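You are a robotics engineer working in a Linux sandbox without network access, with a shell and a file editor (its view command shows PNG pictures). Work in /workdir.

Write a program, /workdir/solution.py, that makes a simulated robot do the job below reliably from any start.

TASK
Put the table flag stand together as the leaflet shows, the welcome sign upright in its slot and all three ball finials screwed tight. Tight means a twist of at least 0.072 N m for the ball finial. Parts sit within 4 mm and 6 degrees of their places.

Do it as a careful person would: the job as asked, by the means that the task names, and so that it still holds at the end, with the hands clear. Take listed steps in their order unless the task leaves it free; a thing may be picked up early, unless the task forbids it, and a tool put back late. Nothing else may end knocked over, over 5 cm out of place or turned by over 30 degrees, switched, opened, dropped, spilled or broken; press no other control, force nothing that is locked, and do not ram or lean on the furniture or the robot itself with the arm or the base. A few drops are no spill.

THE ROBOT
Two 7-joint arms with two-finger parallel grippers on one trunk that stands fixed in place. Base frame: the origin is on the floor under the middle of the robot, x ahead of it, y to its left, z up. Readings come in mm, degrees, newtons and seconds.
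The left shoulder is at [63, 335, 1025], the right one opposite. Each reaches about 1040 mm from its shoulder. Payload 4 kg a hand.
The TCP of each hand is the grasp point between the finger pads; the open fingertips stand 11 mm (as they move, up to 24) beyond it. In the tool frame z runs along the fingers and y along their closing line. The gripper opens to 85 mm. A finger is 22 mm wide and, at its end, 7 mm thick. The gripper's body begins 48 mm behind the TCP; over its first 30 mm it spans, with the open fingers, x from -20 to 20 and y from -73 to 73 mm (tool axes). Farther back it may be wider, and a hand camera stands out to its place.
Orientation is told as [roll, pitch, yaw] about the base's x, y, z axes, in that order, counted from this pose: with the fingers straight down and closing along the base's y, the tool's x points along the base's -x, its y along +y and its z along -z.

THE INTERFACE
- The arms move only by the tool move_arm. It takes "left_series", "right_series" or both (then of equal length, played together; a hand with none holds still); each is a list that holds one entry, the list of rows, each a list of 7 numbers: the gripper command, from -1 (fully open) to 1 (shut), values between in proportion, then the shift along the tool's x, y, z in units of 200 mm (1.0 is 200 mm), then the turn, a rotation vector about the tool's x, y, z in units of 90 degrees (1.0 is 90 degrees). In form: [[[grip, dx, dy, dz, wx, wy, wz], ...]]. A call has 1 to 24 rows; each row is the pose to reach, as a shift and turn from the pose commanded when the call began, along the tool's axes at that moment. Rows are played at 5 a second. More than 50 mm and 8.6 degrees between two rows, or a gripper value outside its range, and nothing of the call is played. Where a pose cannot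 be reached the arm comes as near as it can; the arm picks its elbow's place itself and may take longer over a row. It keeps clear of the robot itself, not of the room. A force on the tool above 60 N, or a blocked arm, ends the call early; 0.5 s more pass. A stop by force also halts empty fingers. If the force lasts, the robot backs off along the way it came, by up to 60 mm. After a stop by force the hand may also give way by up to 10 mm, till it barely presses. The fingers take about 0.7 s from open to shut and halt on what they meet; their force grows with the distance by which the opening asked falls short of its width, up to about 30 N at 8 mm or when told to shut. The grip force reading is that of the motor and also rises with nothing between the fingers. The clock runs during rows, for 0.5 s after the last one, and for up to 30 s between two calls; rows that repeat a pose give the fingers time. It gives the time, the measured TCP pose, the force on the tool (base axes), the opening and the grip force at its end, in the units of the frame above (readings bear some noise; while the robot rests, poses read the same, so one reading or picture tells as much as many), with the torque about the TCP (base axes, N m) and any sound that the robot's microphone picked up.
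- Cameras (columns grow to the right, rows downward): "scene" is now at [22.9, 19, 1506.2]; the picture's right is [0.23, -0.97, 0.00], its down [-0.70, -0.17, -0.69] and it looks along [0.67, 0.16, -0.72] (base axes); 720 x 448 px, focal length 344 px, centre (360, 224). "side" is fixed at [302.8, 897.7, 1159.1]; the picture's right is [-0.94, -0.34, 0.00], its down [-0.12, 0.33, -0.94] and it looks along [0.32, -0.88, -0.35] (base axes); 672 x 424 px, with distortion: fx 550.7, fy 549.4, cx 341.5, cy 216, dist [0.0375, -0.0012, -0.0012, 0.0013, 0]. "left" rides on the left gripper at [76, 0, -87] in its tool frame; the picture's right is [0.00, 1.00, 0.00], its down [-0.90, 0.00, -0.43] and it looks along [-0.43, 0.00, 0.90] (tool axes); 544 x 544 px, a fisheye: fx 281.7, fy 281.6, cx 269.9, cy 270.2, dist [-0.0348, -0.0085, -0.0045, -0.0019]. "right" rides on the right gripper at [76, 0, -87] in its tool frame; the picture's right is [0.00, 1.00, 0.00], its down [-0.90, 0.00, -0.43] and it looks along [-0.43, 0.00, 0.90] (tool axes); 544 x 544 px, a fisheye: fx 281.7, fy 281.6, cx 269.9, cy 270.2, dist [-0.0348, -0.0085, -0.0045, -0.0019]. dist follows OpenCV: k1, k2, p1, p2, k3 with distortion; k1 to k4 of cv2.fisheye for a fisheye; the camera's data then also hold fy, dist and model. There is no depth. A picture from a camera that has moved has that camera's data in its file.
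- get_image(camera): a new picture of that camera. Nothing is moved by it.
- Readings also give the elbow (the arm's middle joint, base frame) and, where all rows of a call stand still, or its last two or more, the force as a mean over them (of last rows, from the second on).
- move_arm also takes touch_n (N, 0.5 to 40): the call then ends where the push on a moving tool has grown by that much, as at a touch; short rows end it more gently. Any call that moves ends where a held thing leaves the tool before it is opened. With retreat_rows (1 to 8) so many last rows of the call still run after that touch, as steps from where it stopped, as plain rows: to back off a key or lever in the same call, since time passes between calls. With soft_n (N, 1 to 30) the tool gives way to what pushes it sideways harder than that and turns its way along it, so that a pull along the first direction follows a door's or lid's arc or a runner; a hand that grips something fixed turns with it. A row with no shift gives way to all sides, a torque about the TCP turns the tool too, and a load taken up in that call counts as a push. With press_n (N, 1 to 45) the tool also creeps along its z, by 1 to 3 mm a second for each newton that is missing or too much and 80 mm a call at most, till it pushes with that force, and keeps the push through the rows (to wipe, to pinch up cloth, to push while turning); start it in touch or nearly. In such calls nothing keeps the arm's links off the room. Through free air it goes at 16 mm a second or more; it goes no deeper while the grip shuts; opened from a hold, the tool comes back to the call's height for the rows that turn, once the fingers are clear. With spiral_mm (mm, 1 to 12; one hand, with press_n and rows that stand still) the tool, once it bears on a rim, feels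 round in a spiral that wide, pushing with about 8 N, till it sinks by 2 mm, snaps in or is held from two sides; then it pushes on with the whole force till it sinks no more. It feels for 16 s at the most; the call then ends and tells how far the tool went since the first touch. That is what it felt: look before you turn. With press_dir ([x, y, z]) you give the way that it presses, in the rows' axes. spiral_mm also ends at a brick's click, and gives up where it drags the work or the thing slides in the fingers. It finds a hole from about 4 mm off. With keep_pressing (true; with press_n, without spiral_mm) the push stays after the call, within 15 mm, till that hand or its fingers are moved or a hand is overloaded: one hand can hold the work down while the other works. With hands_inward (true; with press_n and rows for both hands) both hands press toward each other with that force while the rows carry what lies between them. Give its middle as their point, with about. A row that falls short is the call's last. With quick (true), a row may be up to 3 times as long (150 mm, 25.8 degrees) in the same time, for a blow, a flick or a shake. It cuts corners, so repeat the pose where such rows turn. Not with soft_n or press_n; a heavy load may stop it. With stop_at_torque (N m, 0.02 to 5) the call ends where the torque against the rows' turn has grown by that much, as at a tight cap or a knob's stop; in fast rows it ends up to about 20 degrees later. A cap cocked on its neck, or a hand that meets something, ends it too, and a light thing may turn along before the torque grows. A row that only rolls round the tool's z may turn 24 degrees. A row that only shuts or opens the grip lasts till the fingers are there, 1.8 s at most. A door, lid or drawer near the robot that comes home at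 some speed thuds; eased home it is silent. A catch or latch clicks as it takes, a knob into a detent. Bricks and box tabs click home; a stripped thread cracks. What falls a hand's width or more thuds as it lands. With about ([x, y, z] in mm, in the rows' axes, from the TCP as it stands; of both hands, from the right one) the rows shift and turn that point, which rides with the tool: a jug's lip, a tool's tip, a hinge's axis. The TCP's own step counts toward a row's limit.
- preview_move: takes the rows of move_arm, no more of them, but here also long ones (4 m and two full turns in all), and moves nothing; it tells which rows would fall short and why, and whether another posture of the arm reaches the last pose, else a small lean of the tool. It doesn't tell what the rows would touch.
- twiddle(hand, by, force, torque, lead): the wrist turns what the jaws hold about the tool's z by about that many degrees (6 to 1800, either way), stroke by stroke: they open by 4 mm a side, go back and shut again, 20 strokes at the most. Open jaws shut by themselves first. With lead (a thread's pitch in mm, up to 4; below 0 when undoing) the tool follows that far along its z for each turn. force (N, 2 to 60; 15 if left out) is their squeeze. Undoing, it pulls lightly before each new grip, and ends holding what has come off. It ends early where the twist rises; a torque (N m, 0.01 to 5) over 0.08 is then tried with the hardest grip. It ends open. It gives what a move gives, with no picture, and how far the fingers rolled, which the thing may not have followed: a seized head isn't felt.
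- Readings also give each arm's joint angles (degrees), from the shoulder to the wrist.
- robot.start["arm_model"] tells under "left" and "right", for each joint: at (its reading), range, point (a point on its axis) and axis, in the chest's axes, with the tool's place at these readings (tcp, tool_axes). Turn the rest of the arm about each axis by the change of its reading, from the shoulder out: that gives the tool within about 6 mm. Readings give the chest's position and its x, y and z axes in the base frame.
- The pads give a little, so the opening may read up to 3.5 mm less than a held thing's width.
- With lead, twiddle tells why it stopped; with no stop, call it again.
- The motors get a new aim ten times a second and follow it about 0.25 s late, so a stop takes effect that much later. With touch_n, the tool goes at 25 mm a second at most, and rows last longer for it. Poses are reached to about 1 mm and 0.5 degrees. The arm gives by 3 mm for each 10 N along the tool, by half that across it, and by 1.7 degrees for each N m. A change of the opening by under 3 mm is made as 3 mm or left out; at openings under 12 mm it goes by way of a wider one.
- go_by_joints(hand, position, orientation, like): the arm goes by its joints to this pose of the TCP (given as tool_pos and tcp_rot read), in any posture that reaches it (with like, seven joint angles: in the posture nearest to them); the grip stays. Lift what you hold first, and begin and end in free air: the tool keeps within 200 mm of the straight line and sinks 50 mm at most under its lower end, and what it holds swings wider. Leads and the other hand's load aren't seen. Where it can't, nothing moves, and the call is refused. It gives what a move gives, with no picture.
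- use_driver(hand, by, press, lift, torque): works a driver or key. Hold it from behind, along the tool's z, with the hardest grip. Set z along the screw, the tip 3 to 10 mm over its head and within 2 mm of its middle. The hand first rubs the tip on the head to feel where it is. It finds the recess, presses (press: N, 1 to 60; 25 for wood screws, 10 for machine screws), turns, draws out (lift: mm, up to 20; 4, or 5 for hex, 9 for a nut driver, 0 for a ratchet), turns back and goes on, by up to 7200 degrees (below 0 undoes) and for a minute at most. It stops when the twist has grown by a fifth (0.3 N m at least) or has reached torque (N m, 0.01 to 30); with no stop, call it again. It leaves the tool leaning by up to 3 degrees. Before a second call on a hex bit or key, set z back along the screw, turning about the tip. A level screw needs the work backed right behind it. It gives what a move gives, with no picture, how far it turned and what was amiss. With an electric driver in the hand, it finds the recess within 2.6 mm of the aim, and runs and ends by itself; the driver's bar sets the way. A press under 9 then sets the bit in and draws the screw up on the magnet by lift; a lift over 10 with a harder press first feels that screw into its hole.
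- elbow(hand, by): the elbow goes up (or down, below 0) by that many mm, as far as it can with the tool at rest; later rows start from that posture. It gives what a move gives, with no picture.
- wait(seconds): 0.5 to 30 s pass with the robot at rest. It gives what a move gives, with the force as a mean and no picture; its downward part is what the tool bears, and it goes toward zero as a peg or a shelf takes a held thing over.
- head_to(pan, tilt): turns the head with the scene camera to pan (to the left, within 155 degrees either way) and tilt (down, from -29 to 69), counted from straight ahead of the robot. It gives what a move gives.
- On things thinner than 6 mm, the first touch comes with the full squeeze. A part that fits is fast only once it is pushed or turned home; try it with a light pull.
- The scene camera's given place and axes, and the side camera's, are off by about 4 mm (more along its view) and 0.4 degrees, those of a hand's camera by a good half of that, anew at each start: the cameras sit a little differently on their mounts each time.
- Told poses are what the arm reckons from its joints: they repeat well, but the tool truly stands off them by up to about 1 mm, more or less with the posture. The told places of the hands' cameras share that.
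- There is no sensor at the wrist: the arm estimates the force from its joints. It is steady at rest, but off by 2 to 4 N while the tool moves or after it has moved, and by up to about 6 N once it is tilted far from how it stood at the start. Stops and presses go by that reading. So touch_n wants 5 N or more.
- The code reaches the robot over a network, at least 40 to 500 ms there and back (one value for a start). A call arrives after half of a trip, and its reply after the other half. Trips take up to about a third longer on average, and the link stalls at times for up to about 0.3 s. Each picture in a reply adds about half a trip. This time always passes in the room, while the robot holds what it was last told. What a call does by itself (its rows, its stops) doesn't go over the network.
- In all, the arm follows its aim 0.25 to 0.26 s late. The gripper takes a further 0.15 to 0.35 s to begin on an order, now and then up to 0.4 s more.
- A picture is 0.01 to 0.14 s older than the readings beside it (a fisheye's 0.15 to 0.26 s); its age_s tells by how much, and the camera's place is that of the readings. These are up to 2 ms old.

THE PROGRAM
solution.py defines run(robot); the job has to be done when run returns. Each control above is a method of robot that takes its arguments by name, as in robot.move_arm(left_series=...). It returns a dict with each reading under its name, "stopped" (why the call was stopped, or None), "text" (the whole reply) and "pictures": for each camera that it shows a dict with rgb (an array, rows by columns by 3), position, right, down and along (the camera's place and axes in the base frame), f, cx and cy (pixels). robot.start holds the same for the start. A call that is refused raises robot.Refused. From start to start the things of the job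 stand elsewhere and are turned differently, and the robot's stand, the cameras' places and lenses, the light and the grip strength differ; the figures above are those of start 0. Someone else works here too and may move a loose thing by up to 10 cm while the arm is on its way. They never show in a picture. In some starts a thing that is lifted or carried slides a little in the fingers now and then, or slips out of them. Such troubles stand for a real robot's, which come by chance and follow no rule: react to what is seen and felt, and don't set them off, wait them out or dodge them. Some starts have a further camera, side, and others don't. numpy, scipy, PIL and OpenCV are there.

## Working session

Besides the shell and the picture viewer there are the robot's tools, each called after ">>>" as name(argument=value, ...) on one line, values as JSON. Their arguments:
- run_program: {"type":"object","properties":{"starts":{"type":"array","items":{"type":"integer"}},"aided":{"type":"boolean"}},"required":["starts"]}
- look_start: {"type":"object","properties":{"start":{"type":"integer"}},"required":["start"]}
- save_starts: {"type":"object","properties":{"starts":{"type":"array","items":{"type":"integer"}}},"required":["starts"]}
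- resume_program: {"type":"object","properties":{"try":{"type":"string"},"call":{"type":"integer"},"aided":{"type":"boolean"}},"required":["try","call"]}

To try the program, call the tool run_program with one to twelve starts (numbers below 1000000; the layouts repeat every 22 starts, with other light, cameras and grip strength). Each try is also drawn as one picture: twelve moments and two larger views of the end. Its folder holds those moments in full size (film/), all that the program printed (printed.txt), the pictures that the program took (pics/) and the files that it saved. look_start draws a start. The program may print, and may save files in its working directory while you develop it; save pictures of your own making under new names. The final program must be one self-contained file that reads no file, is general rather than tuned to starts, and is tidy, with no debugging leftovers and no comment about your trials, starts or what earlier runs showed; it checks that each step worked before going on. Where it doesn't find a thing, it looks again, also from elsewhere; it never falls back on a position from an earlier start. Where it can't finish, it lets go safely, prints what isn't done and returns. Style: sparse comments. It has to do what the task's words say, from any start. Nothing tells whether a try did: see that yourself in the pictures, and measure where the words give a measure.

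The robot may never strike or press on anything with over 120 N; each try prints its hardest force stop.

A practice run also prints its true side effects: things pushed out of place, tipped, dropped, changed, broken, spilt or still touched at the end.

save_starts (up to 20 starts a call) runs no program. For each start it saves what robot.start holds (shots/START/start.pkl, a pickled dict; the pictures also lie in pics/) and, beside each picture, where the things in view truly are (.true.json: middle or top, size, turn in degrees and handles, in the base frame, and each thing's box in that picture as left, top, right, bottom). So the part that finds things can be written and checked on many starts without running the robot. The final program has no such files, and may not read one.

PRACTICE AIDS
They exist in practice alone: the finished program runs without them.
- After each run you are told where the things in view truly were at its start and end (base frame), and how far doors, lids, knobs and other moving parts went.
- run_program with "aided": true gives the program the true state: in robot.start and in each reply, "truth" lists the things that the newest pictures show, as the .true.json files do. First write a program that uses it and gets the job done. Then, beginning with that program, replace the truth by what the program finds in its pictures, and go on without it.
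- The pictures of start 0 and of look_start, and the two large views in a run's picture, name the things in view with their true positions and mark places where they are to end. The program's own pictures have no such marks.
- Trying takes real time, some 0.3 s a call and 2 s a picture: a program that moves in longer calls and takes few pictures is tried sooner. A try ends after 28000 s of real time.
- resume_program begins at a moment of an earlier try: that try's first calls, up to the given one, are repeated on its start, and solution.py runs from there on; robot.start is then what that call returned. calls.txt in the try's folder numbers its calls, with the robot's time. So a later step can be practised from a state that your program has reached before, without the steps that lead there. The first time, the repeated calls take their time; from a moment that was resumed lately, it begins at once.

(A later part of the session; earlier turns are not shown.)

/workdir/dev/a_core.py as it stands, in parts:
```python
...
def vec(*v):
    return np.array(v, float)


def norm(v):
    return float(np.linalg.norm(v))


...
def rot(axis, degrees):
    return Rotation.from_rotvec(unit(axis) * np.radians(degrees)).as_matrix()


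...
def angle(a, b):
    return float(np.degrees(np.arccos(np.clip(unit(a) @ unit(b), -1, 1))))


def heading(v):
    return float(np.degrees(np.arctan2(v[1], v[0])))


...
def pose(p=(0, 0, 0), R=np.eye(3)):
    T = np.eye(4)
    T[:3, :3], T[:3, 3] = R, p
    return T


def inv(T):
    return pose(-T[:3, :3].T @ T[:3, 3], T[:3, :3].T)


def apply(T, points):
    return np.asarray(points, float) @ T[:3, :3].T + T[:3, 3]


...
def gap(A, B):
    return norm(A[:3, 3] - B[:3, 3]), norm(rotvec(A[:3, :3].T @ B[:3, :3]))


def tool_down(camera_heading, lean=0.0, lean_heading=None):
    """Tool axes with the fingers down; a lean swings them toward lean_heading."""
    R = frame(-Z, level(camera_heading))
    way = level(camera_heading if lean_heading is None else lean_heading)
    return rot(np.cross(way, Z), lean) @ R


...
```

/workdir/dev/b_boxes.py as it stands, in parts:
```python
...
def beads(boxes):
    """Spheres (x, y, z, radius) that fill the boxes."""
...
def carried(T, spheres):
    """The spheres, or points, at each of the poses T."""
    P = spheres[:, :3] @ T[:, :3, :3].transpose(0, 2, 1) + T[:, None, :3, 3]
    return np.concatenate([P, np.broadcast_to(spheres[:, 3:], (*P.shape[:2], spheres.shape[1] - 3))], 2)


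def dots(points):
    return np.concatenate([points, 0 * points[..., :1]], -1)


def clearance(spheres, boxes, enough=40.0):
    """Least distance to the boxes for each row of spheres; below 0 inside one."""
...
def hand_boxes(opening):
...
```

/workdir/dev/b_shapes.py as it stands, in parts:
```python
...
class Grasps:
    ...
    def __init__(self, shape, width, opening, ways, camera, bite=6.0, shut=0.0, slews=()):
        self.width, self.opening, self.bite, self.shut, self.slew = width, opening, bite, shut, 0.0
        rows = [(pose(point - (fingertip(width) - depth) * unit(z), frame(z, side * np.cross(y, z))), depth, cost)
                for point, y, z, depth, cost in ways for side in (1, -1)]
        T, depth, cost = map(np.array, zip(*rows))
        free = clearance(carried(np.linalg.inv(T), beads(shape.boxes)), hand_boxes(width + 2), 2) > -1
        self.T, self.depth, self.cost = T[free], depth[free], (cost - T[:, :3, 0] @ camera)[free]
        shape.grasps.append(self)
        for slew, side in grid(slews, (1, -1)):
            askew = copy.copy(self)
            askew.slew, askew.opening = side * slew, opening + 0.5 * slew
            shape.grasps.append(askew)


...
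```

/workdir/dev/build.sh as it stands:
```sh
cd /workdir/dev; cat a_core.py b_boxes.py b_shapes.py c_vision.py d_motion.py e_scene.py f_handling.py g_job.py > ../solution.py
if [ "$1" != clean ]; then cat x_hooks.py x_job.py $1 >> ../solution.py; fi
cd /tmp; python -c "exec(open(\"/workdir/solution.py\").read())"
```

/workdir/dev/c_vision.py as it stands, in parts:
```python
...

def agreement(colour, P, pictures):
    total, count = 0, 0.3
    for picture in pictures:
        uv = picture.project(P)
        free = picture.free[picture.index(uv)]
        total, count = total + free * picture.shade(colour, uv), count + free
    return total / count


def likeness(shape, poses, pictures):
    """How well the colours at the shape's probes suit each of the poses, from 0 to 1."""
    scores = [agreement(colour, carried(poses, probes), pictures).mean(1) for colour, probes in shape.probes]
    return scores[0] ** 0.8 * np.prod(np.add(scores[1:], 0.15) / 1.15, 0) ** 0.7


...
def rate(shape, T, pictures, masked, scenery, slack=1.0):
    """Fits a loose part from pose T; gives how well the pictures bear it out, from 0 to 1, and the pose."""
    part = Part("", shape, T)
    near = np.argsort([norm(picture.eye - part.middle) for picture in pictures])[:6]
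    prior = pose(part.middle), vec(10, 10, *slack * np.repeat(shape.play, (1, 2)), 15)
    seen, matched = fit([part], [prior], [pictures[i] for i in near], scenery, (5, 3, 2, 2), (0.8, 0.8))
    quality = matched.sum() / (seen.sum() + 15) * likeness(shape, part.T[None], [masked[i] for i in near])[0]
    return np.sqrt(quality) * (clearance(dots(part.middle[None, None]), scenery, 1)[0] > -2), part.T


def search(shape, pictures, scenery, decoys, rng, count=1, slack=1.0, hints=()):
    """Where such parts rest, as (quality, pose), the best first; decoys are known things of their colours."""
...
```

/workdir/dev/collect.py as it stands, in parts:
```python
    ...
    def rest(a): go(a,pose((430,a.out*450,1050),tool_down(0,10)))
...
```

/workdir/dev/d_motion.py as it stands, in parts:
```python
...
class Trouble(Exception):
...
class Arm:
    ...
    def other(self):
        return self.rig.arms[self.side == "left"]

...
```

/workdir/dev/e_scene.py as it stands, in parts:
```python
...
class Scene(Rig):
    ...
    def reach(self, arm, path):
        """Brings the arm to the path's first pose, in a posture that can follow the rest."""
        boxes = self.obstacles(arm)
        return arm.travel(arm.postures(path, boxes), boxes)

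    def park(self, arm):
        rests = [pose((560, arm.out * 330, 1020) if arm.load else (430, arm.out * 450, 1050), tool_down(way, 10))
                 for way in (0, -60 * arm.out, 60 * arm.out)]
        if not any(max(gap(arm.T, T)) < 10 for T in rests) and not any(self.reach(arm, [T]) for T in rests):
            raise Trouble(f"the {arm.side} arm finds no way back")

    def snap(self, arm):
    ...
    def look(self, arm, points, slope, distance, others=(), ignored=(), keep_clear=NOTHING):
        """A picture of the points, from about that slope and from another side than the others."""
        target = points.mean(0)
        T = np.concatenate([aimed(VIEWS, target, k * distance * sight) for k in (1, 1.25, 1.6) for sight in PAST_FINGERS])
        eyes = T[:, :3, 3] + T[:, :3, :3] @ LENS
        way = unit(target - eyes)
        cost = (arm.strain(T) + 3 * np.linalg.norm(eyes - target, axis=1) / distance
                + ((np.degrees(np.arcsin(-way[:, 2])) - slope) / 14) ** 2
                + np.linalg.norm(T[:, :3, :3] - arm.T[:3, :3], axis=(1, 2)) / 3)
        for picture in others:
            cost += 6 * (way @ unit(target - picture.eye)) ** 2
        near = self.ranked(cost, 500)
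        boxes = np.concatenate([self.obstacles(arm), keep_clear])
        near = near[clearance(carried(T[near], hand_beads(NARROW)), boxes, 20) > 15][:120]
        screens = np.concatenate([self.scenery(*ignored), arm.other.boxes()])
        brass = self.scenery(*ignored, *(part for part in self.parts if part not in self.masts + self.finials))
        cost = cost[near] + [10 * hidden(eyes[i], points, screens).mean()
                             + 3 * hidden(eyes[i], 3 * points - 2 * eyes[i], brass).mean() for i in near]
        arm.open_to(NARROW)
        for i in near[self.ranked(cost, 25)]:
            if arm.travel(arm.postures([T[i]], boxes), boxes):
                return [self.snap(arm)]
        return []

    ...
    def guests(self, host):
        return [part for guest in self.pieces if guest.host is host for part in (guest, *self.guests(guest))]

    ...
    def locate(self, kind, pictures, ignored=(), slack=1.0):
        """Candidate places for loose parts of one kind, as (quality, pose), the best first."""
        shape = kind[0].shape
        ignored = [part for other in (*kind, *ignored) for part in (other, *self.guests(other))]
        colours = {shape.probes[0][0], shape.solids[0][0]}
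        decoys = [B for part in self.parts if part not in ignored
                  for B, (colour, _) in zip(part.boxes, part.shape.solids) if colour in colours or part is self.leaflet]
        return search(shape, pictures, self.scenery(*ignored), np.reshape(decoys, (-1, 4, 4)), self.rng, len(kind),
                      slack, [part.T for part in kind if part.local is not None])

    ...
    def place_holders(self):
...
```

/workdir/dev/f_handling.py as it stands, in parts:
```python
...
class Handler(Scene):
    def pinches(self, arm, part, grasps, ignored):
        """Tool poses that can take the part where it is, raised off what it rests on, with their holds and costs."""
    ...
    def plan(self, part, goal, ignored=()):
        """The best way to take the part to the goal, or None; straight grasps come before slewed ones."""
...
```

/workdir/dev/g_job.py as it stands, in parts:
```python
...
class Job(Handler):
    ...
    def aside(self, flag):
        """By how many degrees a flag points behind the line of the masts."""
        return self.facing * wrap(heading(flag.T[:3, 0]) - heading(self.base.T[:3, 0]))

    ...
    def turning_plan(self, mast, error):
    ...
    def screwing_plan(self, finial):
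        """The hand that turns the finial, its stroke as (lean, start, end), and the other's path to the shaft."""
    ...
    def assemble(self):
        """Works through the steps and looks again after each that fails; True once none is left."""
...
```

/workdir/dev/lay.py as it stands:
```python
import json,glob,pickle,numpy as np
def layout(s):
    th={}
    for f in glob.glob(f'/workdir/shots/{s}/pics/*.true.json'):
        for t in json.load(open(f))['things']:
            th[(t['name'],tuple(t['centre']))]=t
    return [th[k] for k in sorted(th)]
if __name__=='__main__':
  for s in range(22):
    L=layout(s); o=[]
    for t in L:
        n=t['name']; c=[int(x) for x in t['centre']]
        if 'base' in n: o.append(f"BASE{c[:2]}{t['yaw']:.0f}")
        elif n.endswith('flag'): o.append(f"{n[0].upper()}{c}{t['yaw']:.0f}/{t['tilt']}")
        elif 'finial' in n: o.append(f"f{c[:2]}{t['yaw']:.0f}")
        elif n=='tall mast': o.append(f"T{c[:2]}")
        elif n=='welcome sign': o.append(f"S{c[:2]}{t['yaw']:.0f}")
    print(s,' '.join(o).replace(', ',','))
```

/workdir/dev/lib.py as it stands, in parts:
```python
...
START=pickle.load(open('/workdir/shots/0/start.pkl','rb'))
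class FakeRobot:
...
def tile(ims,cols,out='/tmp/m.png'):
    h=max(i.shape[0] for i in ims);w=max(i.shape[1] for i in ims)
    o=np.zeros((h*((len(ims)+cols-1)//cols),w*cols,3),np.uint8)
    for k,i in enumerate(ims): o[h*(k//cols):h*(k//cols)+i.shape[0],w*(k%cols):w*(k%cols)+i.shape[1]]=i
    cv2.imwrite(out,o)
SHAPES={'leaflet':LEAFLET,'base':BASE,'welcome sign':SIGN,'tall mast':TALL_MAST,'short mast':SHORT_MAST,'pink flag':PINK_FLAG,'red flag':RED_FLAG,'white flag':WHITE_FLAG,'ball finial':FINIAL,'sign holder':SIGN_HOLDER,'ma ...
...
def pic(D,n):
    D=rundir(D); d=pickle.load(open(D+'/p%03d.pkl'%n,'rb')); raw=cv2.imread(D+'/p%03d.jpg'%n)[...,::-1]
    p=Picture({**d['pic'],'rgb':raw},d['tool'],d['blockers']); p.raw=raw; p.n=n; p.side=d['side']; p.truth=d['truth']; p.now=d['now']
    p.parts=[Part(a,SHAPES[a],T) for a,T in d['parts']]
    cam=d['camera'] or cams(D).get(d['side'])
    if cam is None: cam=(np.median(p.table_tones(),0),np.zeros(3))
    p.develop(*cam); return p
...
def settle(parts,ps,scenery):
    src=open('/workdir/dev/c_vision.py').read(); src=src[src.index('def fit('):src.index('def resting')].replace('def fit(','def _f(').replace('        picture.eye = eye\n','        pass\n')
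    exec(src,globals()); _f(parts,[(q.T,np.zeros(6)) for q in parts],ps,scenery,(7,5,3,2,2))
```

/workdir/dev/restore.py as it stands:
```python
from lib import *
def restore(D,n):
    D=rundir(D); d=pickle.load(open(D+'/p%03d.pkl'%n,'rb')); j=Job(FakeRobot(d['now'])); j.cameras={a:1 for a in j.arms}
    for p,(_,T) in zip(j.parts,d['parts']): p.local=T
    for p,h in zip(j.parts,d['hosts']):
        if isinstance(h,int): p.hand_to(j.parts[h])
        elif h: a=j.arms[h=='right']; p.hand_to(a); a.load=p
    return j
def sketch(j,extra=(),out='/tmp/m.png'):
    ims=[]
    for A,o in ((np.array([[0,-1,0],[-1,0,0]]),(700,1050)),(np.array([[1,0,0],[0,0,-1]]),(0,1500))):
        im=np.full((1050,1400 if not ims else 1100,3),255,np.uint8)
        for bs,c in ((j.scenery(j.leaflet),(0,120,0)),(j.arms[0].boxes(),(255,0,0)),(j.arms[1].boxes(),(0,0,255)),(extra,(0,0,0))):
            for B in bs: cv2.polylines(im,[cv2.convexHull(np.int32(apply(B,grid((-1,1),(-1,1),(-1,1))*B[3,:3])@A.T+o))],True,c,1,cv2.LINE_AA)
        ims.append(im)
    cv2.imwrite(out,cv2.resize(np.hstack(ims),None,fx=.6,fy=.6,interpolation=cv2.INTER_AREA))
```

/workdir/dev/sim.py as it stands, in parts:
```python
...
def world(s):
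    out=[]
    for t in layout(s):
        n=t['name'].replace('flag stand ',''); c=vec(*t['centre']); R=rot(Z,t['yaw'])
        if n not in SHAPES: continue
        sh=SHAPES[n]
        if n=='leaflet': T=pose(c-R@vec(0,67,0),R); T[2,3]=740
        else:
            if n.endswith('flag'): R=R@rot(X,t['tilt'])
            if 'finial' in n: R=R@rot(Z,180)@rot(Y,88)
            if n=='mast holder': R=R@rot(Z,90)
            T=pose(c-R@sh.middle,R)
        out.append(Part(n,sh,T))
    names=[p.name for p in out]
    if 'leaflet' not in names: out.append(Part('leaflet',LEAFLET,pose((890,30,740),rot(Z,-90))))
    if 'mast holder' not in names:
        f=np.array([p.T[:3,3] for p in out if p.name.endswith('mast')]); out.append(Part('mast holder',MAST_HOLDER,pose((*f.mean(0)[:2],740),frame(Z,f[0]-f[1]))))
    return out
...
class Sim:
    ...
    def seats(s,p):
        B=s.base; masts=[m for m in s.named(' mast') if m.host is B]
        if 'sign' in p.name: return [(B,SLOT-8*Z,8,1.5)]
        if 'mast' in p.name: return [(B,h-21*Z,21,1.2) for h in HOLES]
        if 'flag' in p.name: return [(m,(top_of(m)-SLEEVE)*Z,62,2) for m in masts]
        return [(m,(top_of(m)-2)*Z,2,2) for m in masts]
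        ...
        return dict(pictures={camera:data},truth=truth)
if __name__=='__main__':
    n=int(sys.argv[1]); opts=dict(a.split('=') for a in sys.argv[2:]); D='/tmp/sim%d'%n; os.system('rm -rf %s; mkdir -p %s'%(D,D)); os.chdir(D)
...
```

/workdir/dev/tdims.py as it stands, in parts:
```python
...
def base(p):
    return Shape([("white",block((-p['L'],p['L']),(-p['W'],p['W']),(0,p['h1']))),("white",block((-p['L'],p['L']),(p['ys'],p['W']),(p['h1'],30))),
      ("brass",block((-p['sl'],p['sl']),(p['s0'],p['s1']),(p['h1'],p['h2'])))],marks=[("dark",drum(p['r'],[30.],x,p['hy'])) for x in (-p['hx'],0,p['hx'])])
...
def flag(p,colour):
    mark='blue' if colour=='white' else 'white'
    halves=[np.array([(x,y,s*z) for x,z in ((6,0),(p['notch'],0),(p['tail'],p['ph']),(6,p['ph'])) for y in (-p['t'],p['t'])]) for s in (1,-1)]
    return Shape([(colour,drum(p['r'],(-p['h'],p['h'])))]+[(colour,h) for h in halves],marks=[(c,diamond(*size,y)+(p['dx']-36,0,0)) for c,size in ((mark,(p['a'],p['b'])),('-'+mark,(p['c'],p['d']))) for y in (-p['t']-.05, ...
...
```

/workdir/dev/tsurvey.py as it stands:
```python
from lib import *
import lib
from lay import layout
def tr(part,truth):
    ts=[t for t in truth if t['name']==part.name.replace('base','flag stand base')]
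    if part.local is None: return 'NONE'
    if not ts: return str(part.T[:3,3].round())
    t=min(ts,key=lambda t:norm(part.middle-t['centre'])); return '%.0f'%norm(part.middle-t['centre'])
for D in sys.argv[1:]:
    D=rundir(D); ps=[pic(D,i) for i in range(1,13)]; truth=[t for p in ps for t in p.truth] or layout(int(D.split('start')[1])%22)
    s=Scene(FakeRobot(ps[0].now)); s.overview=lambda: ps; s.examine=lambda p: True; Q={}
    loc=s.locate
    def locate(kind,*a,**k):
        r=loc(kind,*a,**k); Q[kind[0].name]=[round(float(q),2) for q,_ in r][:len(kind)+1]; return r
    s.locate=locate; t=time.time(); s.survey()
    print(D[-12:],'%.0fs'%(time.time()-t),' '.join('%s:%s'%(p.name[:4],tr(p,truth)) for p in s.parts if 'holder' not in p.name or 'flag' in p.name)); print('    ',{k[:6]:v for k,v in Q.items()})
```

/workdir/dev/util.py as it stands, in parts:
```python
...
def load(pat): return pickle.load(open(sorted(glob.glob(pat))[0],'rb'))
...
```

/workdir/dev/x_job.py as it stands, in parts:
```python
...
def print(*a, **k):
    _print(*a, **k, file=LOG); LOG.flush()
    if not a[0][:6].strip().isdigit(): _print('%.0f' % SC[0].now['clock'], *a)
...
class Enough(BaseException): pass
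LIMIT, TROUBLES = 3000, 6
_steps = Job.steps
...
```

View /tmp/m.png

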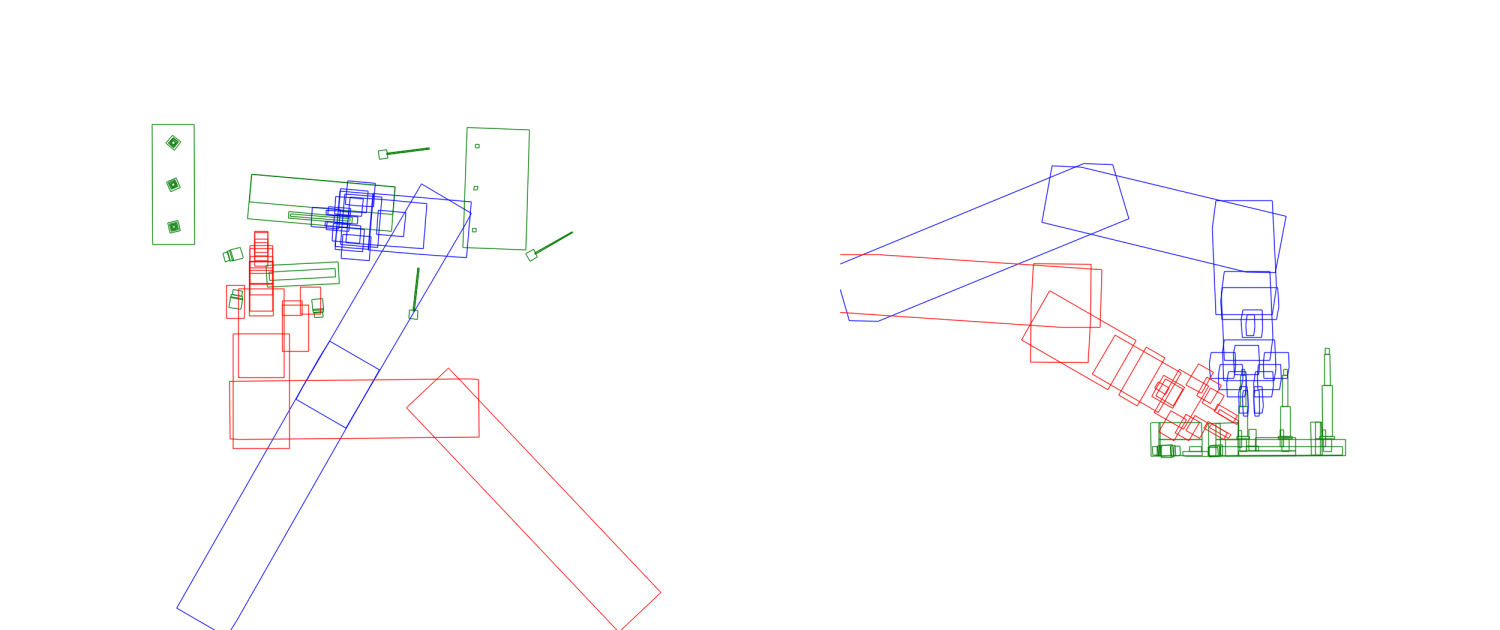

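```bash
cd /workdir/dev; python - <<'E'
def sub(f,a,b):
    s=open(f).read(); assert s.count(a)==1,(f,a,s.count(a)); open(f,'w').write(s.replace(a,b))
sub('b_shapes.py',"""        free = clearance(carried(np.linalg.inv(T), beads(shape.boxes)), hand_boxes(width + 2), 2) > -1
""","""        hand, body = hand_boxes(width + 2), np.vstack([beads(shape.boxes), dots(shape.corners)])
        hand[:, 3, 0] += 1.5
        free = clearance(carried(np.linalg.inv(T), body), hand, 2) > -1
""")
sub('e_scene.py',"""                + np.linalg.norm(T[:, :3, :3] - arm.T[:3, :3], axis=(1, 2)) / 3)
""","""                + np.linalg.norm(T[:, :3, :3] - arm.T[:3, :3], axis=(1, 2)) / 3
                + np.maximum(0, arm.out * (arm.other.T[1, 3] - T[:, 1, 3])) / 15)
""")
sub('e_scene.py',"""    def park(self, arm):
        rests = [pose((560, arm.out * 330, 1020) if arm.load else (430, arm.out * 450, 1050), tool_down(way, 10))
                 for way in (0, -60 * arm.out, 60 * arm.out)]
        if not any(max(gap(arm.T, T)) < 10 for T in rests) and not any(self.reach(arm, [T]) for T in rests):
            raise Trouble(f"the {arm.side} arm finds no way back")
""","""    def rest(self, arm):
        rests = [pose((560, arm.out * 330, 1020) if arm.load else (430, arm.out * 450, 1050), tool_down(way, 10))
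                 for way in (0, -60 * arm.out, 60 * arm.out)]
        return any(max(gap(arm.T, T)) < 10 for T in rests) or any(self.reach(arm, [T]) for T in rests)

    def park(self, arm):
        if not (self.rest(arm) or self.rest(arm.other) and self.rest(arm)):
            raise Trouble(f"the {arm.side} arm finds no way back")
""")
E
cat > tplan.py <<'E'
from lib import *
from sim import world
def desc(plan):
    _,arm,g,T,_,seat=plan
    return '%s%.0f/%.0f%s'%(arm.side[0],g.width,angle(T[:3,2],-Z),'s%d'%g.slew if g.slew else '')
class Dry(Job):
    def find(s,p): return True
    def pick(s,p,plan): s.out.append(p.name[:2]+':'+desc(plan)); plan.arm.load=p; plan.arm.grasps=plan.grasps; s.last=plan
    def put_down(s,arm,goal): arm.load.T=goal.seats[0]; arm.load=None; s.out[-1]+='>aside'
    def insert(s,arm,goal):
        p=arm.load; p.host=goal.host; p.local=goal.seats[s.last.seat]; arm.load=None
        if p in s.flags: s.out[-1]+='@%.0f'%s.aside(p)
    def aim(s,flag,aside,tolerance):
        for _ in range(7):
            e=s.facing*(aside-s.aside(flag))
            if abs(e)<tolerance: return
            a,path,turn=s.turning_plan(flag.host,e); s.out.append('t%.0f'%turn); flag.local=flag.local@pose(R=rot(Z*flag.local[2,2],turn))
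    def tighten(s,f,flag):
        a,sh,path=s.screwing_plan(f); s.out.append('[%s%.0f/%.0f]'%(a.side[0],sh[0],sh[1]-sh[2])); s.tight.add(f)
        flag.local=flag.local@pose(R=rot(Z*flag.local[2,2],-s.facing*s.aside(flag)))
    def survey(s): pass
    def review(s): pass
def load_job(n):
    j=Dry(FakeRobot(START)); j.cameras={1:1}; j.out=[]
    for q in world(n):
        p=[p for p in j.parts if p.name==q.name and p.local is None][0]; p.T=q.T
    j.place_holders()
    return j
if __name__=='__main__':
  for n in eval(sys.argv[1]):
    j=load_job(n); t0=time.time(); miss=[p.name for p in j.parts if p.local is None]
    if any('holder' not in m for m in miss): print(n,'missing',miss); continue
    ok=j.assemble()
    print(n,ok,'%.0fs'%(time.time()-t0),'x%.0f'%j.base.T[0,3],' '.join(j.out),flush=True)
E
export OMP_NUM_THREADS=1; python -c "
from lib import *
print([(n,[len(g.T) for g in s.grasps if not g.slew]) for n,s in SHAPES.items() if s.grasps])"
(python tplan.py 'range(0,22,2)' > /tmp/a.txt 2>&1 &); timeout 570 python tplan.py 'range(1,22,2)' > /tmp/b.txt 2>&1; cat /tmp/a.txt /tmp/b.txt | uniq -c
```

```text
[('welcome sign', [306]), ('tall mast', [288]), ('short mast', [288]), ('pink flag', [96, 176, 240]), ('red flag', [96, 176, 240]), ('white flag', [96, 176, 240]), ('ball finial', [336])]
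      1 0 True 11s x752 wh:l14/25>aside we:l4/0 sh:l12/45 sh:r12/45 ta:l12/45 wh:r55/0@30 pi:l2/30@45 re:r14/20@45 ba:l18/28 [l32/120] ba:l18/28 [l25/120] ba:l18/13 [l18/120]
      1 2 True 11s x742 ba:r18/28>aside we:l4/15 sh:r12/45 sh:r12/45 ta:l12/45 wh:l2/30@45 pi:l2/30@45 re:r2/45@75 ba:r18/13 [l40/120] ba:l18/2 [l32/120] ba:r18/28 [l18/150]
     11 Could not put the white flag on: there is no grasp for the white flag
      1 4 False 19s x739 ba:l18/17>aside we:l4/15 sh:r12/45 sh:r12/45 ta:l12/45 pi:l2/30@45 re:l2/30@60
      9 Could not put the pink flag on: there is no grasp for the pink flag
      1 6 False 24s x718 ba:l18/28>aside we:l4/0 sh:r12/45 sh:r12/45 ta:l12/45 wh:l2/45@45 re:r2/45@-15
      1 8 True 10s x753 we:r4/30 sh:r12/45 sh:l12/45 ta:l12/45 wh:l2/30@60 pi:r2/45@-60 t105 re:l2/32@45 ba:r18/28 [r32/120] ba:l18/28 [l40/120] ba:l18/28 [l25/120]
      1 10 True 11s x737 ba:r18/17>aside ba:l18/28>aside we:l4/30 sh:r12/45 sh:r12/45 ta:l12/45 wh:l2/15@45 pi:r2/30@45 re:r2/30@45 ba:l18/13 [l18/150] ba:r18/28 [l18/120] ba:l18/28 [l18/120]
      7 Could not put the red flag on: there is no grasp for the red flag
      1 12 False 17s x706 ba:l18/28s15>aside we:r4/30 sh:l12/45 sh:r12/45 ta:l12/45 wh:r2/30@45 pi:r2/15@45
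      1 14 True 10s x708 ba:l18/28>aside we:l4/0 sh:r12/45 sh:l12/45 ta:l12/45 wh:r2/30@60 pi:l2/15@45 re:r2/30@-15 t60 ba:l18/28 [r25/120] ba:l18/13 [l25/120] ba:l18/28 [l18/150]
      1 1 True 11s x738 we:l4/15 sh:r12/45 sh:r12/45 ta:l12/45 wh:r2/45@0 pi:r2/45@-60 t105 re:r2/30@-30 t37 t37 ba:r18/28 [r32/120] ba:l18/28 [l32/120] ba:r18/2 [l18/120]
      1 3 True 10s x737 ba:l18/17>aside we:l4/15 sh:r12/45 sh:l12/45 ta:l12/45 wh:l2/30@45 pi:l2/30@45 re:l2/30@45 ba:r18/28 [r32/120] ba:l18/28 [l32/120] ba:r18/28 [l18/120]
      1 5 True 12s x714 re:l2/45>aside we:l4/0 sh:r12/45 sh:r12/45 ta:l12/45 wh:l2/30@45 pi:l2/30@45 re:r2/45@-15 t60 ba:l18/28 [l32/120] ba:l18/28 [l25/120] ba:l18/28 [l18/150]
      1 7 True 12s x712 pi:l2/45>aside we:l4/0 sh:l12/45 sh:l12/45 ta:l12/45 wh:l2/15@45 pi:l2/15@45 re:l2/30@45 ba:l18/28 [l18/120] ba:l18/13 [l18/150] ba:l18/28 [l18/150]
      1 9 True 13s x726 pi:l14/28>aside we:l4/0 sh:r12/45 sh:r12/45 ta:l12/45 wh:r2/30@-15 pi:l55/24@-15 re:l2/30@45 ba:l18/28 [l32/120] t60 ba:l18/13 [l25/120] ba:l18/13 [l18/150]
      1 11 True 11s x749 ba:l18/28>aside we:l4/15 sh:r12/45 sh:l12/45 ta:l12/45 wh:r55/10@60 pi:l2/30@45 re:r2/45@-30 t37 t37 ba:l18/28 [r40/120] ba:l18/13 [l32/120] ba:l18/28 [l18/120]
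      1 13 True 10s x738 we:l4/30 sh:l12/45 sh:r12/45 ta:r12/45 wh:r2/30@45 pi:r2/30@-60 t-105 re:r2/30@45 ba:r18/28 [l18/150] ba:l18/28 [l32/120] ba:r18/28 [r25/120]
      1 15 True 7s x745 we:l4/15 sh:l12/45 sh:l12/45 ta:l12/45 wh:r55/0@60 pi:r14/36@45 re:l55/20@45 ba:l18/28 [l32/120] ba:l18/28 [l25/120] ba:l18/28 [l18/150]
      1 17 True 10s x720 ba:l18/28>aside ba:r18/32>aside we:l4/0 sh:r12/45 sh:l12/45 ta:l12/45 wh:r2/30@75 pi:l2/15@45 re:r55/0@30 ba:l18/28 [l25/120] ba:l18/28 [l25/120] ba:r18/28 [l18/150]
      1 19 True 11s x728 re:r55/20>aside ba:l18/2>aside we:l4/15 sh:l12/45 sh:l12/45 ta:l12/45 wh:l2/30@45 pi:l2/30@60 re:r55/0@15 t-30 ba:l18/28 [l18/150] ba:l18/17 [l18/150] ba:l18/28 [l18/120]
      1 21 True 9s x733 ba:l18/17s-15>aside we:r4/60 sh:r12/45 sh:r12/45 ta:l12/45 wh:r14/21@30 pi:r2/30@45 re:r55/10@30 ba:l18/28 [l18/150] ba:l18/2 [l18/120] ba:l18/28 [r18/120]
```

```bash
cd /workdir/dev; cat /tmp/a.txt | uniq -c | tail -5; cat > t_tmp.py <<'E'
from tplan import *
def top(j,c,half=250,k=1.3):
    im=np.full((int(2*half*k),int(2*half*k),3),255,np.uint8); A=k*np.array([[0,-1,0],[-1,0,0]])
    for p in j.parts:
        if p.local is None: continue
        for col,V in p.shape.solids: cv2.polylines(im,[cv2.convexHull(np.int32((apply(p.T,V)-c)@A.T+half*k))],True,dict(red=(0,0,255),pink=(200,100,255),blue=(255,0,0),brass=(0,140,180)).get(col,(90,90,90)),1,cv2.LINE_AA)
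    return im
if __name__=='__main__':
  ims=[]
  for n,i in ((4,2),(6,0),(12,1)):
    j=load_job(n); f=j.flags[i]; ims.append(top(j,f.middle,200)); print(n,f.middle,heading(f.T[:3,0]),f.T[2,:3])
    for a in j.arms: print('  ',a.side,[(g.width,g.slew,len(j.pinches(a,f,g,())[0])) for g in f.shape.grasps])
  tile(ims,3)
E
OMP_NUM_THREADS=1 python t_tmp.py | sed 's/np.float64//g'
```

```text
      1 10 True 11s x737 ba:r18/17>aside ba:l18/28>aside we:l4/30 sh:r12/45 sh:r12/45 ta:l12/45 wh:l2/15@45 pi:r2/30@45 re:r2/30@45 ba:l18/13 [l18/150] ba:r18/28 [l18/120] ba:l18/28 [l18/120]
      7 Could not put the red flag on: there is no grasp for the red flag
      1 12 False 17s x706 ba:l18/28s15>aside we:r4/30 sh:l12/45 sh:r12/45 ta:l12/45 wh:r2/30@45 pi:r2/15@45
      1 14 True 10s x708 ba:l18/28>aside we:l4/0 sh:r12/45 sh:l12/45 ta:l12/45 wh:r2/30@60 pi:l2/15@45 re:r2/30@-15 t60 ba:l18/28 [r25/120] ba:l18/13 [l25/120] ba:l18/28 [l18/150]
      1 16 True 11s x707 ba:l18/17>aside we:r4/15 sh:r12/45 sh:l12/45 ta:l12/45 wh:r55/0@45 pi:r14/60>aside pi:l2/15@45 re:l2/30@45 ba:l18/13 [r18/120] ba:l18/28 [l32/120] ba:l18/2 [l18/150]
4 [ 779. -168.  744.] -76.999999999923 [0. 1. 0.]
   left [(1.6, 0.0, 0), (1.6, np.int64(15), 0), (1.6, np.int64(-15), 0), (1.6, np.int64(30), 0), (1.6, np.int64(-30), 0), (55, 0.0, 0), (55, np.int64(15), 0), (55, np.int64(-15), 0), (14, 0.0, 0), (14, np.int64(15), 0), (14, np.int64(-15), 0)]
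   right [(1.6, 0.0, 0), (1.6, np.int64(15), 0), (1.6, np.int64(-15), 0), (1.6, np.int64(30), 0), (1.6, np.int64(-30), 0), (55, 0.0, 0), (55, np.int64(15), 0), (55, np.int64(-15), 0), (14, 0.0, 0), (14, np.int64(15), 0), (14, np.int64(-15), 0)]
6 [ 600. -134.  744.] -104.999999999895 [0. 1. 0.]
   left [(1.6, 0.0, 0), (1.6, np.int64(15), 0), (1.6, np.int64(-15), 0), (1.6, np.int64(30), 0), (1.6, np.int64(-30), 0), (55, 0.0, 0), (55, np.int64(15), 0), (55, np.int64(-15), 0), (14, 0.0, 0), (14, np.int64(15), 0), (14, np.int64(-15), 0)]
   right [(1.6, 0.0, 0), (1.6, np.int64(15), 0), (1.6, np.int64(-15), 0), (1.6, np.int64(30), 0), (1.6, np.int64(-30), 0), (55, 0.0, 0), (55, np.int64(15), 0), (55, np.int64(-15), 0), (14, 0.0, 0), (14, np.int64(15), 0), (14, np.int64(-15), 0)]
12 [ 591. -127.  744.] 8.999999999990997 [0. 1. 0.]
   left [(1.6, 0.0, 0), (1.6, np.int64(15), 0), (1.6, np.int64(-15), 0), (1.6, np.int64(30), 0), (1.6, np.int64(-30), 0), (55, 0.0, 0), (55, np.int64(15), 0), (55, np.int64(-15), 0), (14, 0.0, 0), (14, np.int64(15), 0), (14, np.int64(-15), 0)]
   right [(1.6, 0.0, 0), (1.6, np.int64(15), 0), (1.6, np.int64(-15), 0), (1.6, np.int64(30), 0), (1.6, np.int64(-30), 0), (55, 0.0, 0), (55, np.int64(15), 0), (55, np.int64(-15), 0), (14, 0.0, 0), (14, np.int64(15), 0), (14, np.int64(-15), 0)]
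```

View /tmp/m.png

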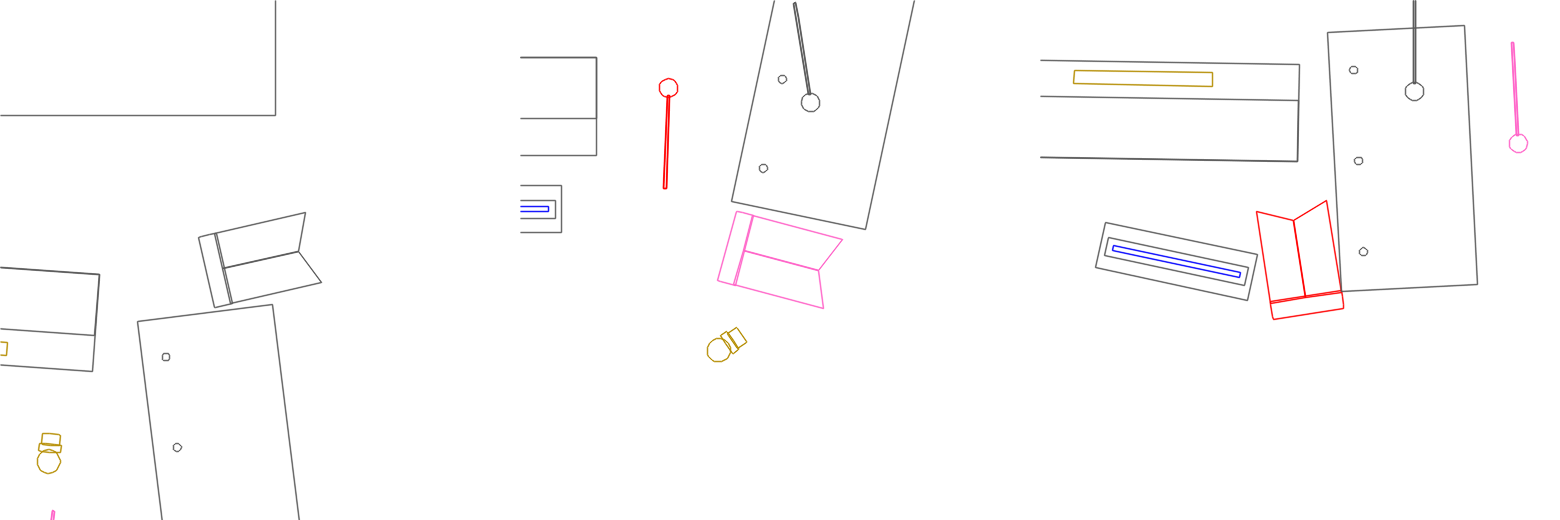

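```bash
cd /workdir/dev; python - <<'E'
s=open('sim.py').read()
s=s.replace("if n.endswith('flag'): R=R@rot(X,t['tilt'])","if n.endswith('flag'): R=R@rot(Y,4.7*(80<t['tilt']<100 and c[2]<746))@rot(X,t['tilt'])")
s=s.replace("            T=pose(c-R@sh.middle,R)\n","            T=pose(c-R@sh.middle,R)\n            if n.endswith('flag') and c[2]<746: T[2,3]=747\n")
open('sim.py','w').write(s)
E
cat > sub.py <<'E'
def sub(f,a,b):
    f='/workdir/dev/'+f; s=open(f).read(); assert s.count(a)==1,(f,a,s.count(a)); open(f,'w').write(s.replace(a,b))
E
export OMP_NUM_THREADS=1; (python tplan.py '(4,6,0,9,15,17)' > /tmp/a.txt 2>&1 &); timeout 570 python tplan.py '(12,18,20,19,21,16)' > /tmp/b.txt 2>&1; sleep 5; cat /tmp/a.txt /tmp/b.txt | uniq -c
```

```text
      1 4 True 22s x739 wh:r14/21>aside ba:l18/17>aside we:l4/15 sh:r12/45 sh:r12/45 ta:l12/45 wh:r55/5@75 pi:l2/30@45 re:l2/30@45 ba:l18/28 [r32/120] ba:l18/28 [l32/120] ba:l18/13 [l18/120]
      1 6 True 11s x718 ba:l18/28>aside we:l4/0 sh:r12/45 sh:r12/45 ta:l12/45 wh:l2/45@45 pi:r14/15@45 re:r2/45@-15 t60 ba:r18/28 [l25/120] ba:l18/28 [l18/120] ba:l18/28 [l18/150]
      1 0 True 10s x752 wh:l14/25>aside we:l4/0 sh:l12/45 sh:r12/45 ta:l12/45 wh:r55/0@30 pi:l2/30@45 re:r14/20@45 ba:l18/28 [l32/120] ba:l18/28 [l25/120] ba:l18/13 [l18/120]
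      1 9 True 11s x726 pi:l14/28>aside we:l4/0 sh:r12/45 sh:r12/45 ta:l12/45 wh:r2/30@-15 pi:l55/24@-15 re:l2/30@45 ba:l18/28 [l32/120] t60 ba:l18/13 [l25/120] ba:l18/13 [l18/150]
      1 15 True 9s x745 we:l4/15 sh:l12/45 sh:l12/45 ta:l12/45 wh:r55/5@30 pi:r14/36@45 re:l55/15@45 ba:l18/28 [l32/120] ba:l18/28 [l25/120] ba:l18/28 [l18/150]
      1 17 True 9s x720 ba:l18/28>aside ba:r18/32>aside we:l4/0 sh:r12/45 sh:l12/45 ta:l12/45 wh:r2/30@75 pi:l2/15@45 re:r55/5@30 ba:l18/28 [l25/120] ba:l18/28 [l25/120] ba:r18/28 [l18/150]
      1 Could not put the white flag on: there is no grasp for the white flag
     10 Could not put the white flag on: there is no grasp for the white flag
      1 18 False 19s x747 we:l4/0 sh:r12/45 sh:r12/45 ta:l12/45 pi:r14/75@75 re:l2/30@45
      1 20 True 17s x719 ba:l18/2>aside we:l4/15 sh:r12/45 sh:r12/45 ta:l12/45 wh:l2/30@45 pi:l2/30@45 re:l2/30@45 ba:l18/13 [r25/120] ba:l18/43 [l32/120] ba:l18/13 [l18/120]
      1 12 True 16s x706 ba:l18/28s15>aside we:r4/30 sh:l12/45 sh:r12/45 ta:l12/45 wh:r2/30@45 pi:r2/15@45 re:l14/15@45 ba:r18/28 [l18/150] ba:r18/28 [r25/120] ba:l18/28 [r18/150]
      1 18 True 13s x747 wh:l14/33>aside we:l4/0 sh:r12/45 sh:r12/45 ta:l12/45 wh:r55/5@30 pi:r14/75@60 re:l2/30@45 ba:r18/28 [l32/120] ba:l18/13 [l25/120] ba:l18/2 [l18/120]
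      1 20 True 10s x719 ba:l18/2>aside we:l4/15 sh:r12/45 sh:r12/45 ta:l12/45 wh:l2/30@45 pi:l2/30@45 re:l2/30@45 ba:l18/13 [r25/120] ba:l18/43 [l32/120] ba:l18/13 [l18/120]
      1 19 True 11s x728 re:r55/20>aside ba:l18/2>aside we:l4/15 sh:l12/45 sh:l12/45 ta:l12/45 wh:l2/30@45 pi:l2/30@60 re:r55/0@15 t-30 ba:l18/28 [l18/150] ba:l18/17 [l18/150] ba:l18/28 [l18/120]
      1 21 True 10s x733 ba:l18/17s-15>aside we:r4/60 sh:r12/45 sh:r12/45 ta:l12/45 wh:r14/21@30 pi:r2/30@45 re:r55/10@30 ba:l18/28 [l18/150] ba:l18/2 [l18/120] ba:l18/28 [r18/120]
      1 16 True 11s x707 ba:l18/17>aside we:r4/15 sh:r12/45 sh:l12/45 ta:l12/45 wh:r55/0@45 pi:r14/60>aside pi:l2/15@45 re:l2/30@45 ba:l18/13 [r18/120] ba:l18/28 [l32/120] ba:l18/2 [l18/150]
```

```bash
cd /workdir/dev; export OMP_NUM_THREADS=1; (timeout 560 python sim.py 12 > /tmp/s12.txt 2>&1 &) ; timeout 560 python sim.py 7 base=60,30,12 > /tmp/s7.txt 2>&1; sleep 10; cat /tmp/s7.txt /tmp/s12.txt | cut -c1-400; grep -E "STEP|Could" /tmp/sim7/log.txt | cut -c1-150
```

```text
SIM: base moved
2177 The flag stand is together.
2177 cpu 114 pictures 248
7 end [('ball ', 'short', 115), ('ball ', 'tall ', 116), ('ball ', 'short', 130), ('pink ', 'short', -0.0), ('red f', 'tall ', 0.0), ('short', 'base'), ('short', 'base'), ('tall ', 'base'), ('welco', 'base'), ('white', 'short', -0.2)]
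   203 STEP ['draw the base nearer'] cpu 19
   236 STEP ['bring the pink flag forward'] cpu 21
   289 STEP ['bring the red flag forward'] cpu 24
   289 STEP ['bring the white flag forward'] cpu 24
   289 STEP ['bring the ball finial forward'] cpu 26
   289 STEP ['bring the ball finial forward'] cpu 26
   289 STEP ['bring the ball finial forward'] cpu 26
   289 STEP ['put the sign in its slot'] cpu 27
   380 STEP ['set a mast', 'set a mast', 'set a mast'] cpu 30
   476 STEP ['set a mast', 'set a mast'] cpu 36
   574 STEP ['set a mast'] cpu 40
   672 STEP ['put the white flag on', 'put the pink flag on', 'put the red flag on'] cpu 45
   772 STEP ['put the pink flag on', 'put the red flag on'] cpu 50
   965 STEP ['put the red flag on'] cpu 61
  1057 STEP ['put a finial on'] cpu 66
  1136 STEP ['screw a finial tight'] cpu 70
  1419 STEP ['put a finial on'] cpu 82
  1503 STEP ['screw a finial tight'] cpu 86
  1782 STEP ['put a finial on'] cpu 98
  1879 STEP ['screw a finial tight'] cpu 102
  2149 STEP ['check the stand'] cpu 113
  2173 STEP [] cpu 114
```

```bash
cd /workdir/dev; cat /tmp/s12.txt | cut -c1-400; tail -3 /tmp/sim12/log.txt | cut -c1-200; sed -i 's/LIMIT, TROUBLES = 3000, 6/LIMIT, TROUBLES = 3600, 6/' x_job.py; sh build.sh
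```

```text
797 Could not put the red flag on: the fingers closed to 18 mm
2406 Could not check the stand: the base isn't to be found
2448 The flag stand is together.
2448 cpu 127 pictures 266
12 end [('ball ', 'short', 100), ('ball ', 'tall ', 140), ('ball ', 'short', 192), ('pink ', 'short', 0.0), ('red f', 'tall ', -0.1), ('short', 'base'), ('short', 'base'), ('tall ', 'base'), ('welco', 'base'), ('white', 'short', -0.1)]
  2442 STEP [] cpu 127
The flag stand is together.
cpu 127 pictures 266
```

```bash
cd /workdir/dev; grep -E "examine base" /tmp/sim12/log.txt | cut -c1-100; python - <<'E'
from sub import sub
sub('e_scene.py',"""        shape = kind[0].shape
        ignored = [part for other in (*kind, *ignored) for part in (other, *self.guests(other))]
        colours = {shape.probes[0][0], shape.solids[0][0]}
        decoys = [B for part in self.parts if part not in ignored
                  for B, (colour, _) in zip(part.boxes, part.shape.solids) if colour in colours or part is self.leaflet]
""","""        shape, screens = kind[0].shape, [self.leaflet, *self.guests(kind[0])]
        colours, ignored = {shape.probes[0][0], shape.solids[0][0]}, [*kind, *ignored]
        decoys = [B for part in self.parts if part not in ignored
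                  for B, (colour, _) in zip(part.boxes, part.shape.solids) if colour in colours or part in screens]
""")
E
python - <<'E'
from restore import *
import re
for l in open('/tmp/sim12/log.txt'):
    if 'examine base' in l:
        n=int(re.search(r' p(\d+)',l).group(1)); j=restore('/tmp/sim12',n); ps=[pic('/tmp/sim12',k) for k in (n-1,n)]
        print(n,[(round(q,2),T[:3,3]) for q,T in j.locate([j.base],ps,slack=1.5)])
E
```

```text
    98 examine base True p14 [705.9  -6.2 755.6] err [-0.1 -0.2  0.6] yaw 89/89 tilt 0/0
   826 examine base True p87 [706.3  -6.4 755.6] err [ 0.3 -0.4  0.6] yaw 89/89 tilt 0/0
  2103 examine base False p222 [706.4  -6.  755.8] err [ 0.4 -0.   0.8] yaw 89/89 tilt 0/0
  2215 examine base False p236 [706.3  -6.  756. ] err [0.3 0.  1. ] yaw 89/89 tilt 0/0
  2317 examine base False p250 [706.1  -6.1 756.1] err [ 0.1 -0.1  1.1] yaw 89/89 tilt 0/0
  2424 examine base True p264 [705.7  -6.1 756.1] err [-0.3 -0.1  1.1] yaw 89/89 tilt 0/0
  2442 examine base True p266 [706.   -5.7 755.8] err [0.  0.3 0.8] yaw 89/89 tilt 0/0
14 [(np.float64(0.61), array([706.04,  -6.  , 739.55])), (np.float64(0.36), array([706.31,  12.78, 740.46])), (np.float64(0.32), array([706.87,  35.99, 739.09]))]
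87 [(np.float64(0.32), array([704.01,  -5.85, 740.17]))]
222 [(np.float64(0.41), array([706.17,  -6.06, 741.08])), (np.float64(0.2), array([705.74, -25.6 , 739.4 ]))]
236 [(np.float64(0.38), array([705.93,  -6.03, 740.33]))]
250 [(np.float64(0.38), array([705.9 ,  -6.03, 740.13])), (np.float64(0.26), array([705.53, -23.68, 740.41]))]
264 [(np.float64(0.33), array([705.74,  -6.13, 741.09]))]
266 [(np.float64(0.29), array([706.03,  -5.76, 740.84]))]
```

```bash
cd /workdir/dev; grep -h examine /workdir/runs/027_start0/log.txt | head -3; python - <<'E'
from sub import sub
sub('c_vision.py','''def agreement(colour, P, pictures):
    total, count = 0, 0.3
''','''def agreement(colour, P, pictures, unseen=0.0):
    total, count = 0.3 * unseen, 0.3
''')
sub('c_vision.py','''def likeness(shape, poses, pictures):
    """How well the colours at the shape's probes suit each of the poses, from 0 to 1."""
    scores = [agreement(colour, carried(poses, probes), pictures).mean(1) for colour, probes in shape.probes]
''','''def likeness(shape, poses, pictures, unseen=0.0):
    """How well the colours at the shape's probes suit each of the poses, from 0 to 1."""
    scores = [agreement(colour, carried(poses, probes), pictures, unseen).mean(1) for colour, probes in shape.probes]
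''')
sub('c_vision.py','''    quality = matched.sum() / (seen.sum() + 15) * likeness(shape, part.T[None], [masked[i] for i in near])[0]
''','''    quality = matched.sum() / (seen.sum() + 15) * likeness(shape, part.T[None], [masked[i] for i in near], 0.6)[0]
''')
E
cat > tex.py <<'E'
from restore import *
import re
from collections import defaultdict
R=defaultdict(list)
for D in sys.argv[1:]:
  for l in open(D+'/log.txt'):
    m=re.search(r'examine (.*) (True|False) p(\d+)',l)
    if m:
        n=int(m.group(3)); ps=[pic(D,k) for k in (n-1,n)]
        d=pickle.load(open(D+'/p%03d.pkl'%n,'rb'))
        if 'hosts' in d: j=restore(D,n)
        else:
            j=Job(FakeRobot(d['now']))
            for p,(_,T) in zip(j.parts,d['parts']): p.local=T
        c=vec(*map(float,re.search(r'\[(.*?)\]',l).group(1).split()))
        part=min((p for p in j.parts if p.name==m.group(1) and p.local is not None),key=lambda p:norm(p.middle-c))
        f=j.locate([part],ps,slack=1.5); d=[norm(apply(T,part.shape.middle)-c) for _,T in f]
        R[part.name].append('%.0f/%.0f'%(100*max([q for (q,_),e in zip(f,d) if e<8],default=0),100*max([q for (q,_),e in zip(f,d) if e>=8],default=0)))
for k,v in R.items(): print(k,' '.join(v))
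E
export OMP_NUM_THREADS=1; python tex.py /tmp/sim12 | grep base; python tex.py /workdir/runs/027*; python tsurvey.py $(ls -d /workdir/runs/027*) | grep leafle
```

```text
   112 examine white flag True p14 [781.4   5.2 767.1] err [-0.6  0.2  0.1] yaw -96/-96 tilt 90/90
   282 examine short mast True p33 [583.8 360.1 814.3] err [-0.2  1.1 -1.7] yaw 152/15 tilt 0/0
   282 examine short mast True p33 [583.8 360.1 814.3] err [-0.2  1.1 -1.7] yaw 152/15 tilt 0/0
base 69/42 55/17 57/31 61/0 60/44 59/0 52/12
white flag 82/0 79/0 51/23 69/26 60/0 18/33 14/24 74/0 0/0 0/0 21/50 20/48 13/0 48/20 48/23 58/0 23/0 56/28 67/0
short mast 75/73 75/73 75/73 75/73 75/73 70/57 70/57 73/42 77/44 72/49 77/47 76/38 0/0 0/34 44/41 44/41 0/35 0/44 36/28 36/28 15/42 15/42 15/42 38/44 0/41 0/41 0/40 70/32 76/35 77/50 77/50 78/41 76/36 74/38 79/31 14/34 14/34
ball finial 73/0 63/0 68/0 60/0 62/0 67/0 68/0 57/0 64/0 70/0 77/0 75/0 72/0 0/28
welcome sign 64/44 68/49 56/41 54/40 72/0 69/49 73/56 68/47 64/0 72/0 69/0 61/43 66/0 70/45 70/45
tall mast 77/29 75/38 81/41 75/46 73/0 73/40 73/40 76/53 73/38
pink flag 71/0 13/20 0/0 14/12 0/13 0/0 15/0 19/15 17/22 22/18 25/0 0/25 0/19 0/19 0/18 13/0 0/0 14/0 54/30 68/31 0/15 65/28 57/26 67/29 68/20 0/0 82/0 80/0
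red flag 71/0 80/0 74/0 78/0 56/25 59/0 49/0 62/0 59/22 67/0
     {'leafle': [0.76, 0.55], 'base': [0.49, 0.37], 'welcom': [0.46, 0.26], 'tall m': [0.71, 0.48], 'short ': [0.71, 0.64, 0.25], 'pink f': [0.58], 'red fl': [0.8], 'white ': [0.69], 'ball f': [0.72, 0.69, 0.64], 'flag h': [0.49, 0.33]}
     {'leafle': [0.78, 0.57], 'base': [0.49, 0.28], 'welcom': [0.54, 0.41], 'tall m': [0.75, 0.53], 'short ': [0.76, 0.72, 0.26], 'pink f': [0.54], 'red fl': [0.78], 'white ': [0.4], 'ball f': [0.75, 0.68, 0.66], 'flag h': [0.52, 0.39]}
     {'leafle': [0.76, 0.57], 'base': [0.57, 0.34], 'welcom': [0.44], 'tall m': [0.68, 0.52], 'short ': [0.67, 0.62, 0.25], 'pink f': [0.48, 0.18], 'red fl': [0.78], 'white ': [0.41], 'ball f': [0.69, 0.67, 0.66], 'flag h': [0.52, 0.34]}
     {'leafle': [0.74, 0.56], 'base': [0.5, 0.3], 'welcom': [0.47, 0.33], 'tall m': [0.79, 0.57], 'short ': [0.72, 0.67, 0.28], 'pink f': [0.52], 'red fl': [0.54, 0.29], 'white ': [0.79], 'ball f': [0.73, 0.7, 0.66], 'flag h': [0.49, 0.3]}
     {'leafle': [0.73, 0.56], 'base': [0.51, 0.32], 'welcom': [0.52, 0.42], 'tall m': [0.71, 0.51], 'short ': [0.66, 0.65, 0.25], 'pink f': [0.54], 'red fl': [0.4, 0.14], 'white ': [0.43], 'ball f': [0.74, 0.67, 0.62], 'flag h': [0.39, 0.27]}
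     {'leafle': [0.76, 0.56], 'base': [0.51, 0.3], 'welcom': [0.54, 0.41], 'tall m': [0.68, 0.52], 'short ': [0.66, 0.66, 0.27], 'pink f': [0.78, 0.25], 'red fl': [0.52], 'white ': [0.45], 'ball f': [0.73, 0.72, 0.66], 'flag h': [0.52, 0.3]}
```

```bash
cd /workdir/dev; sh build.sh
```

```text
(no output)
```

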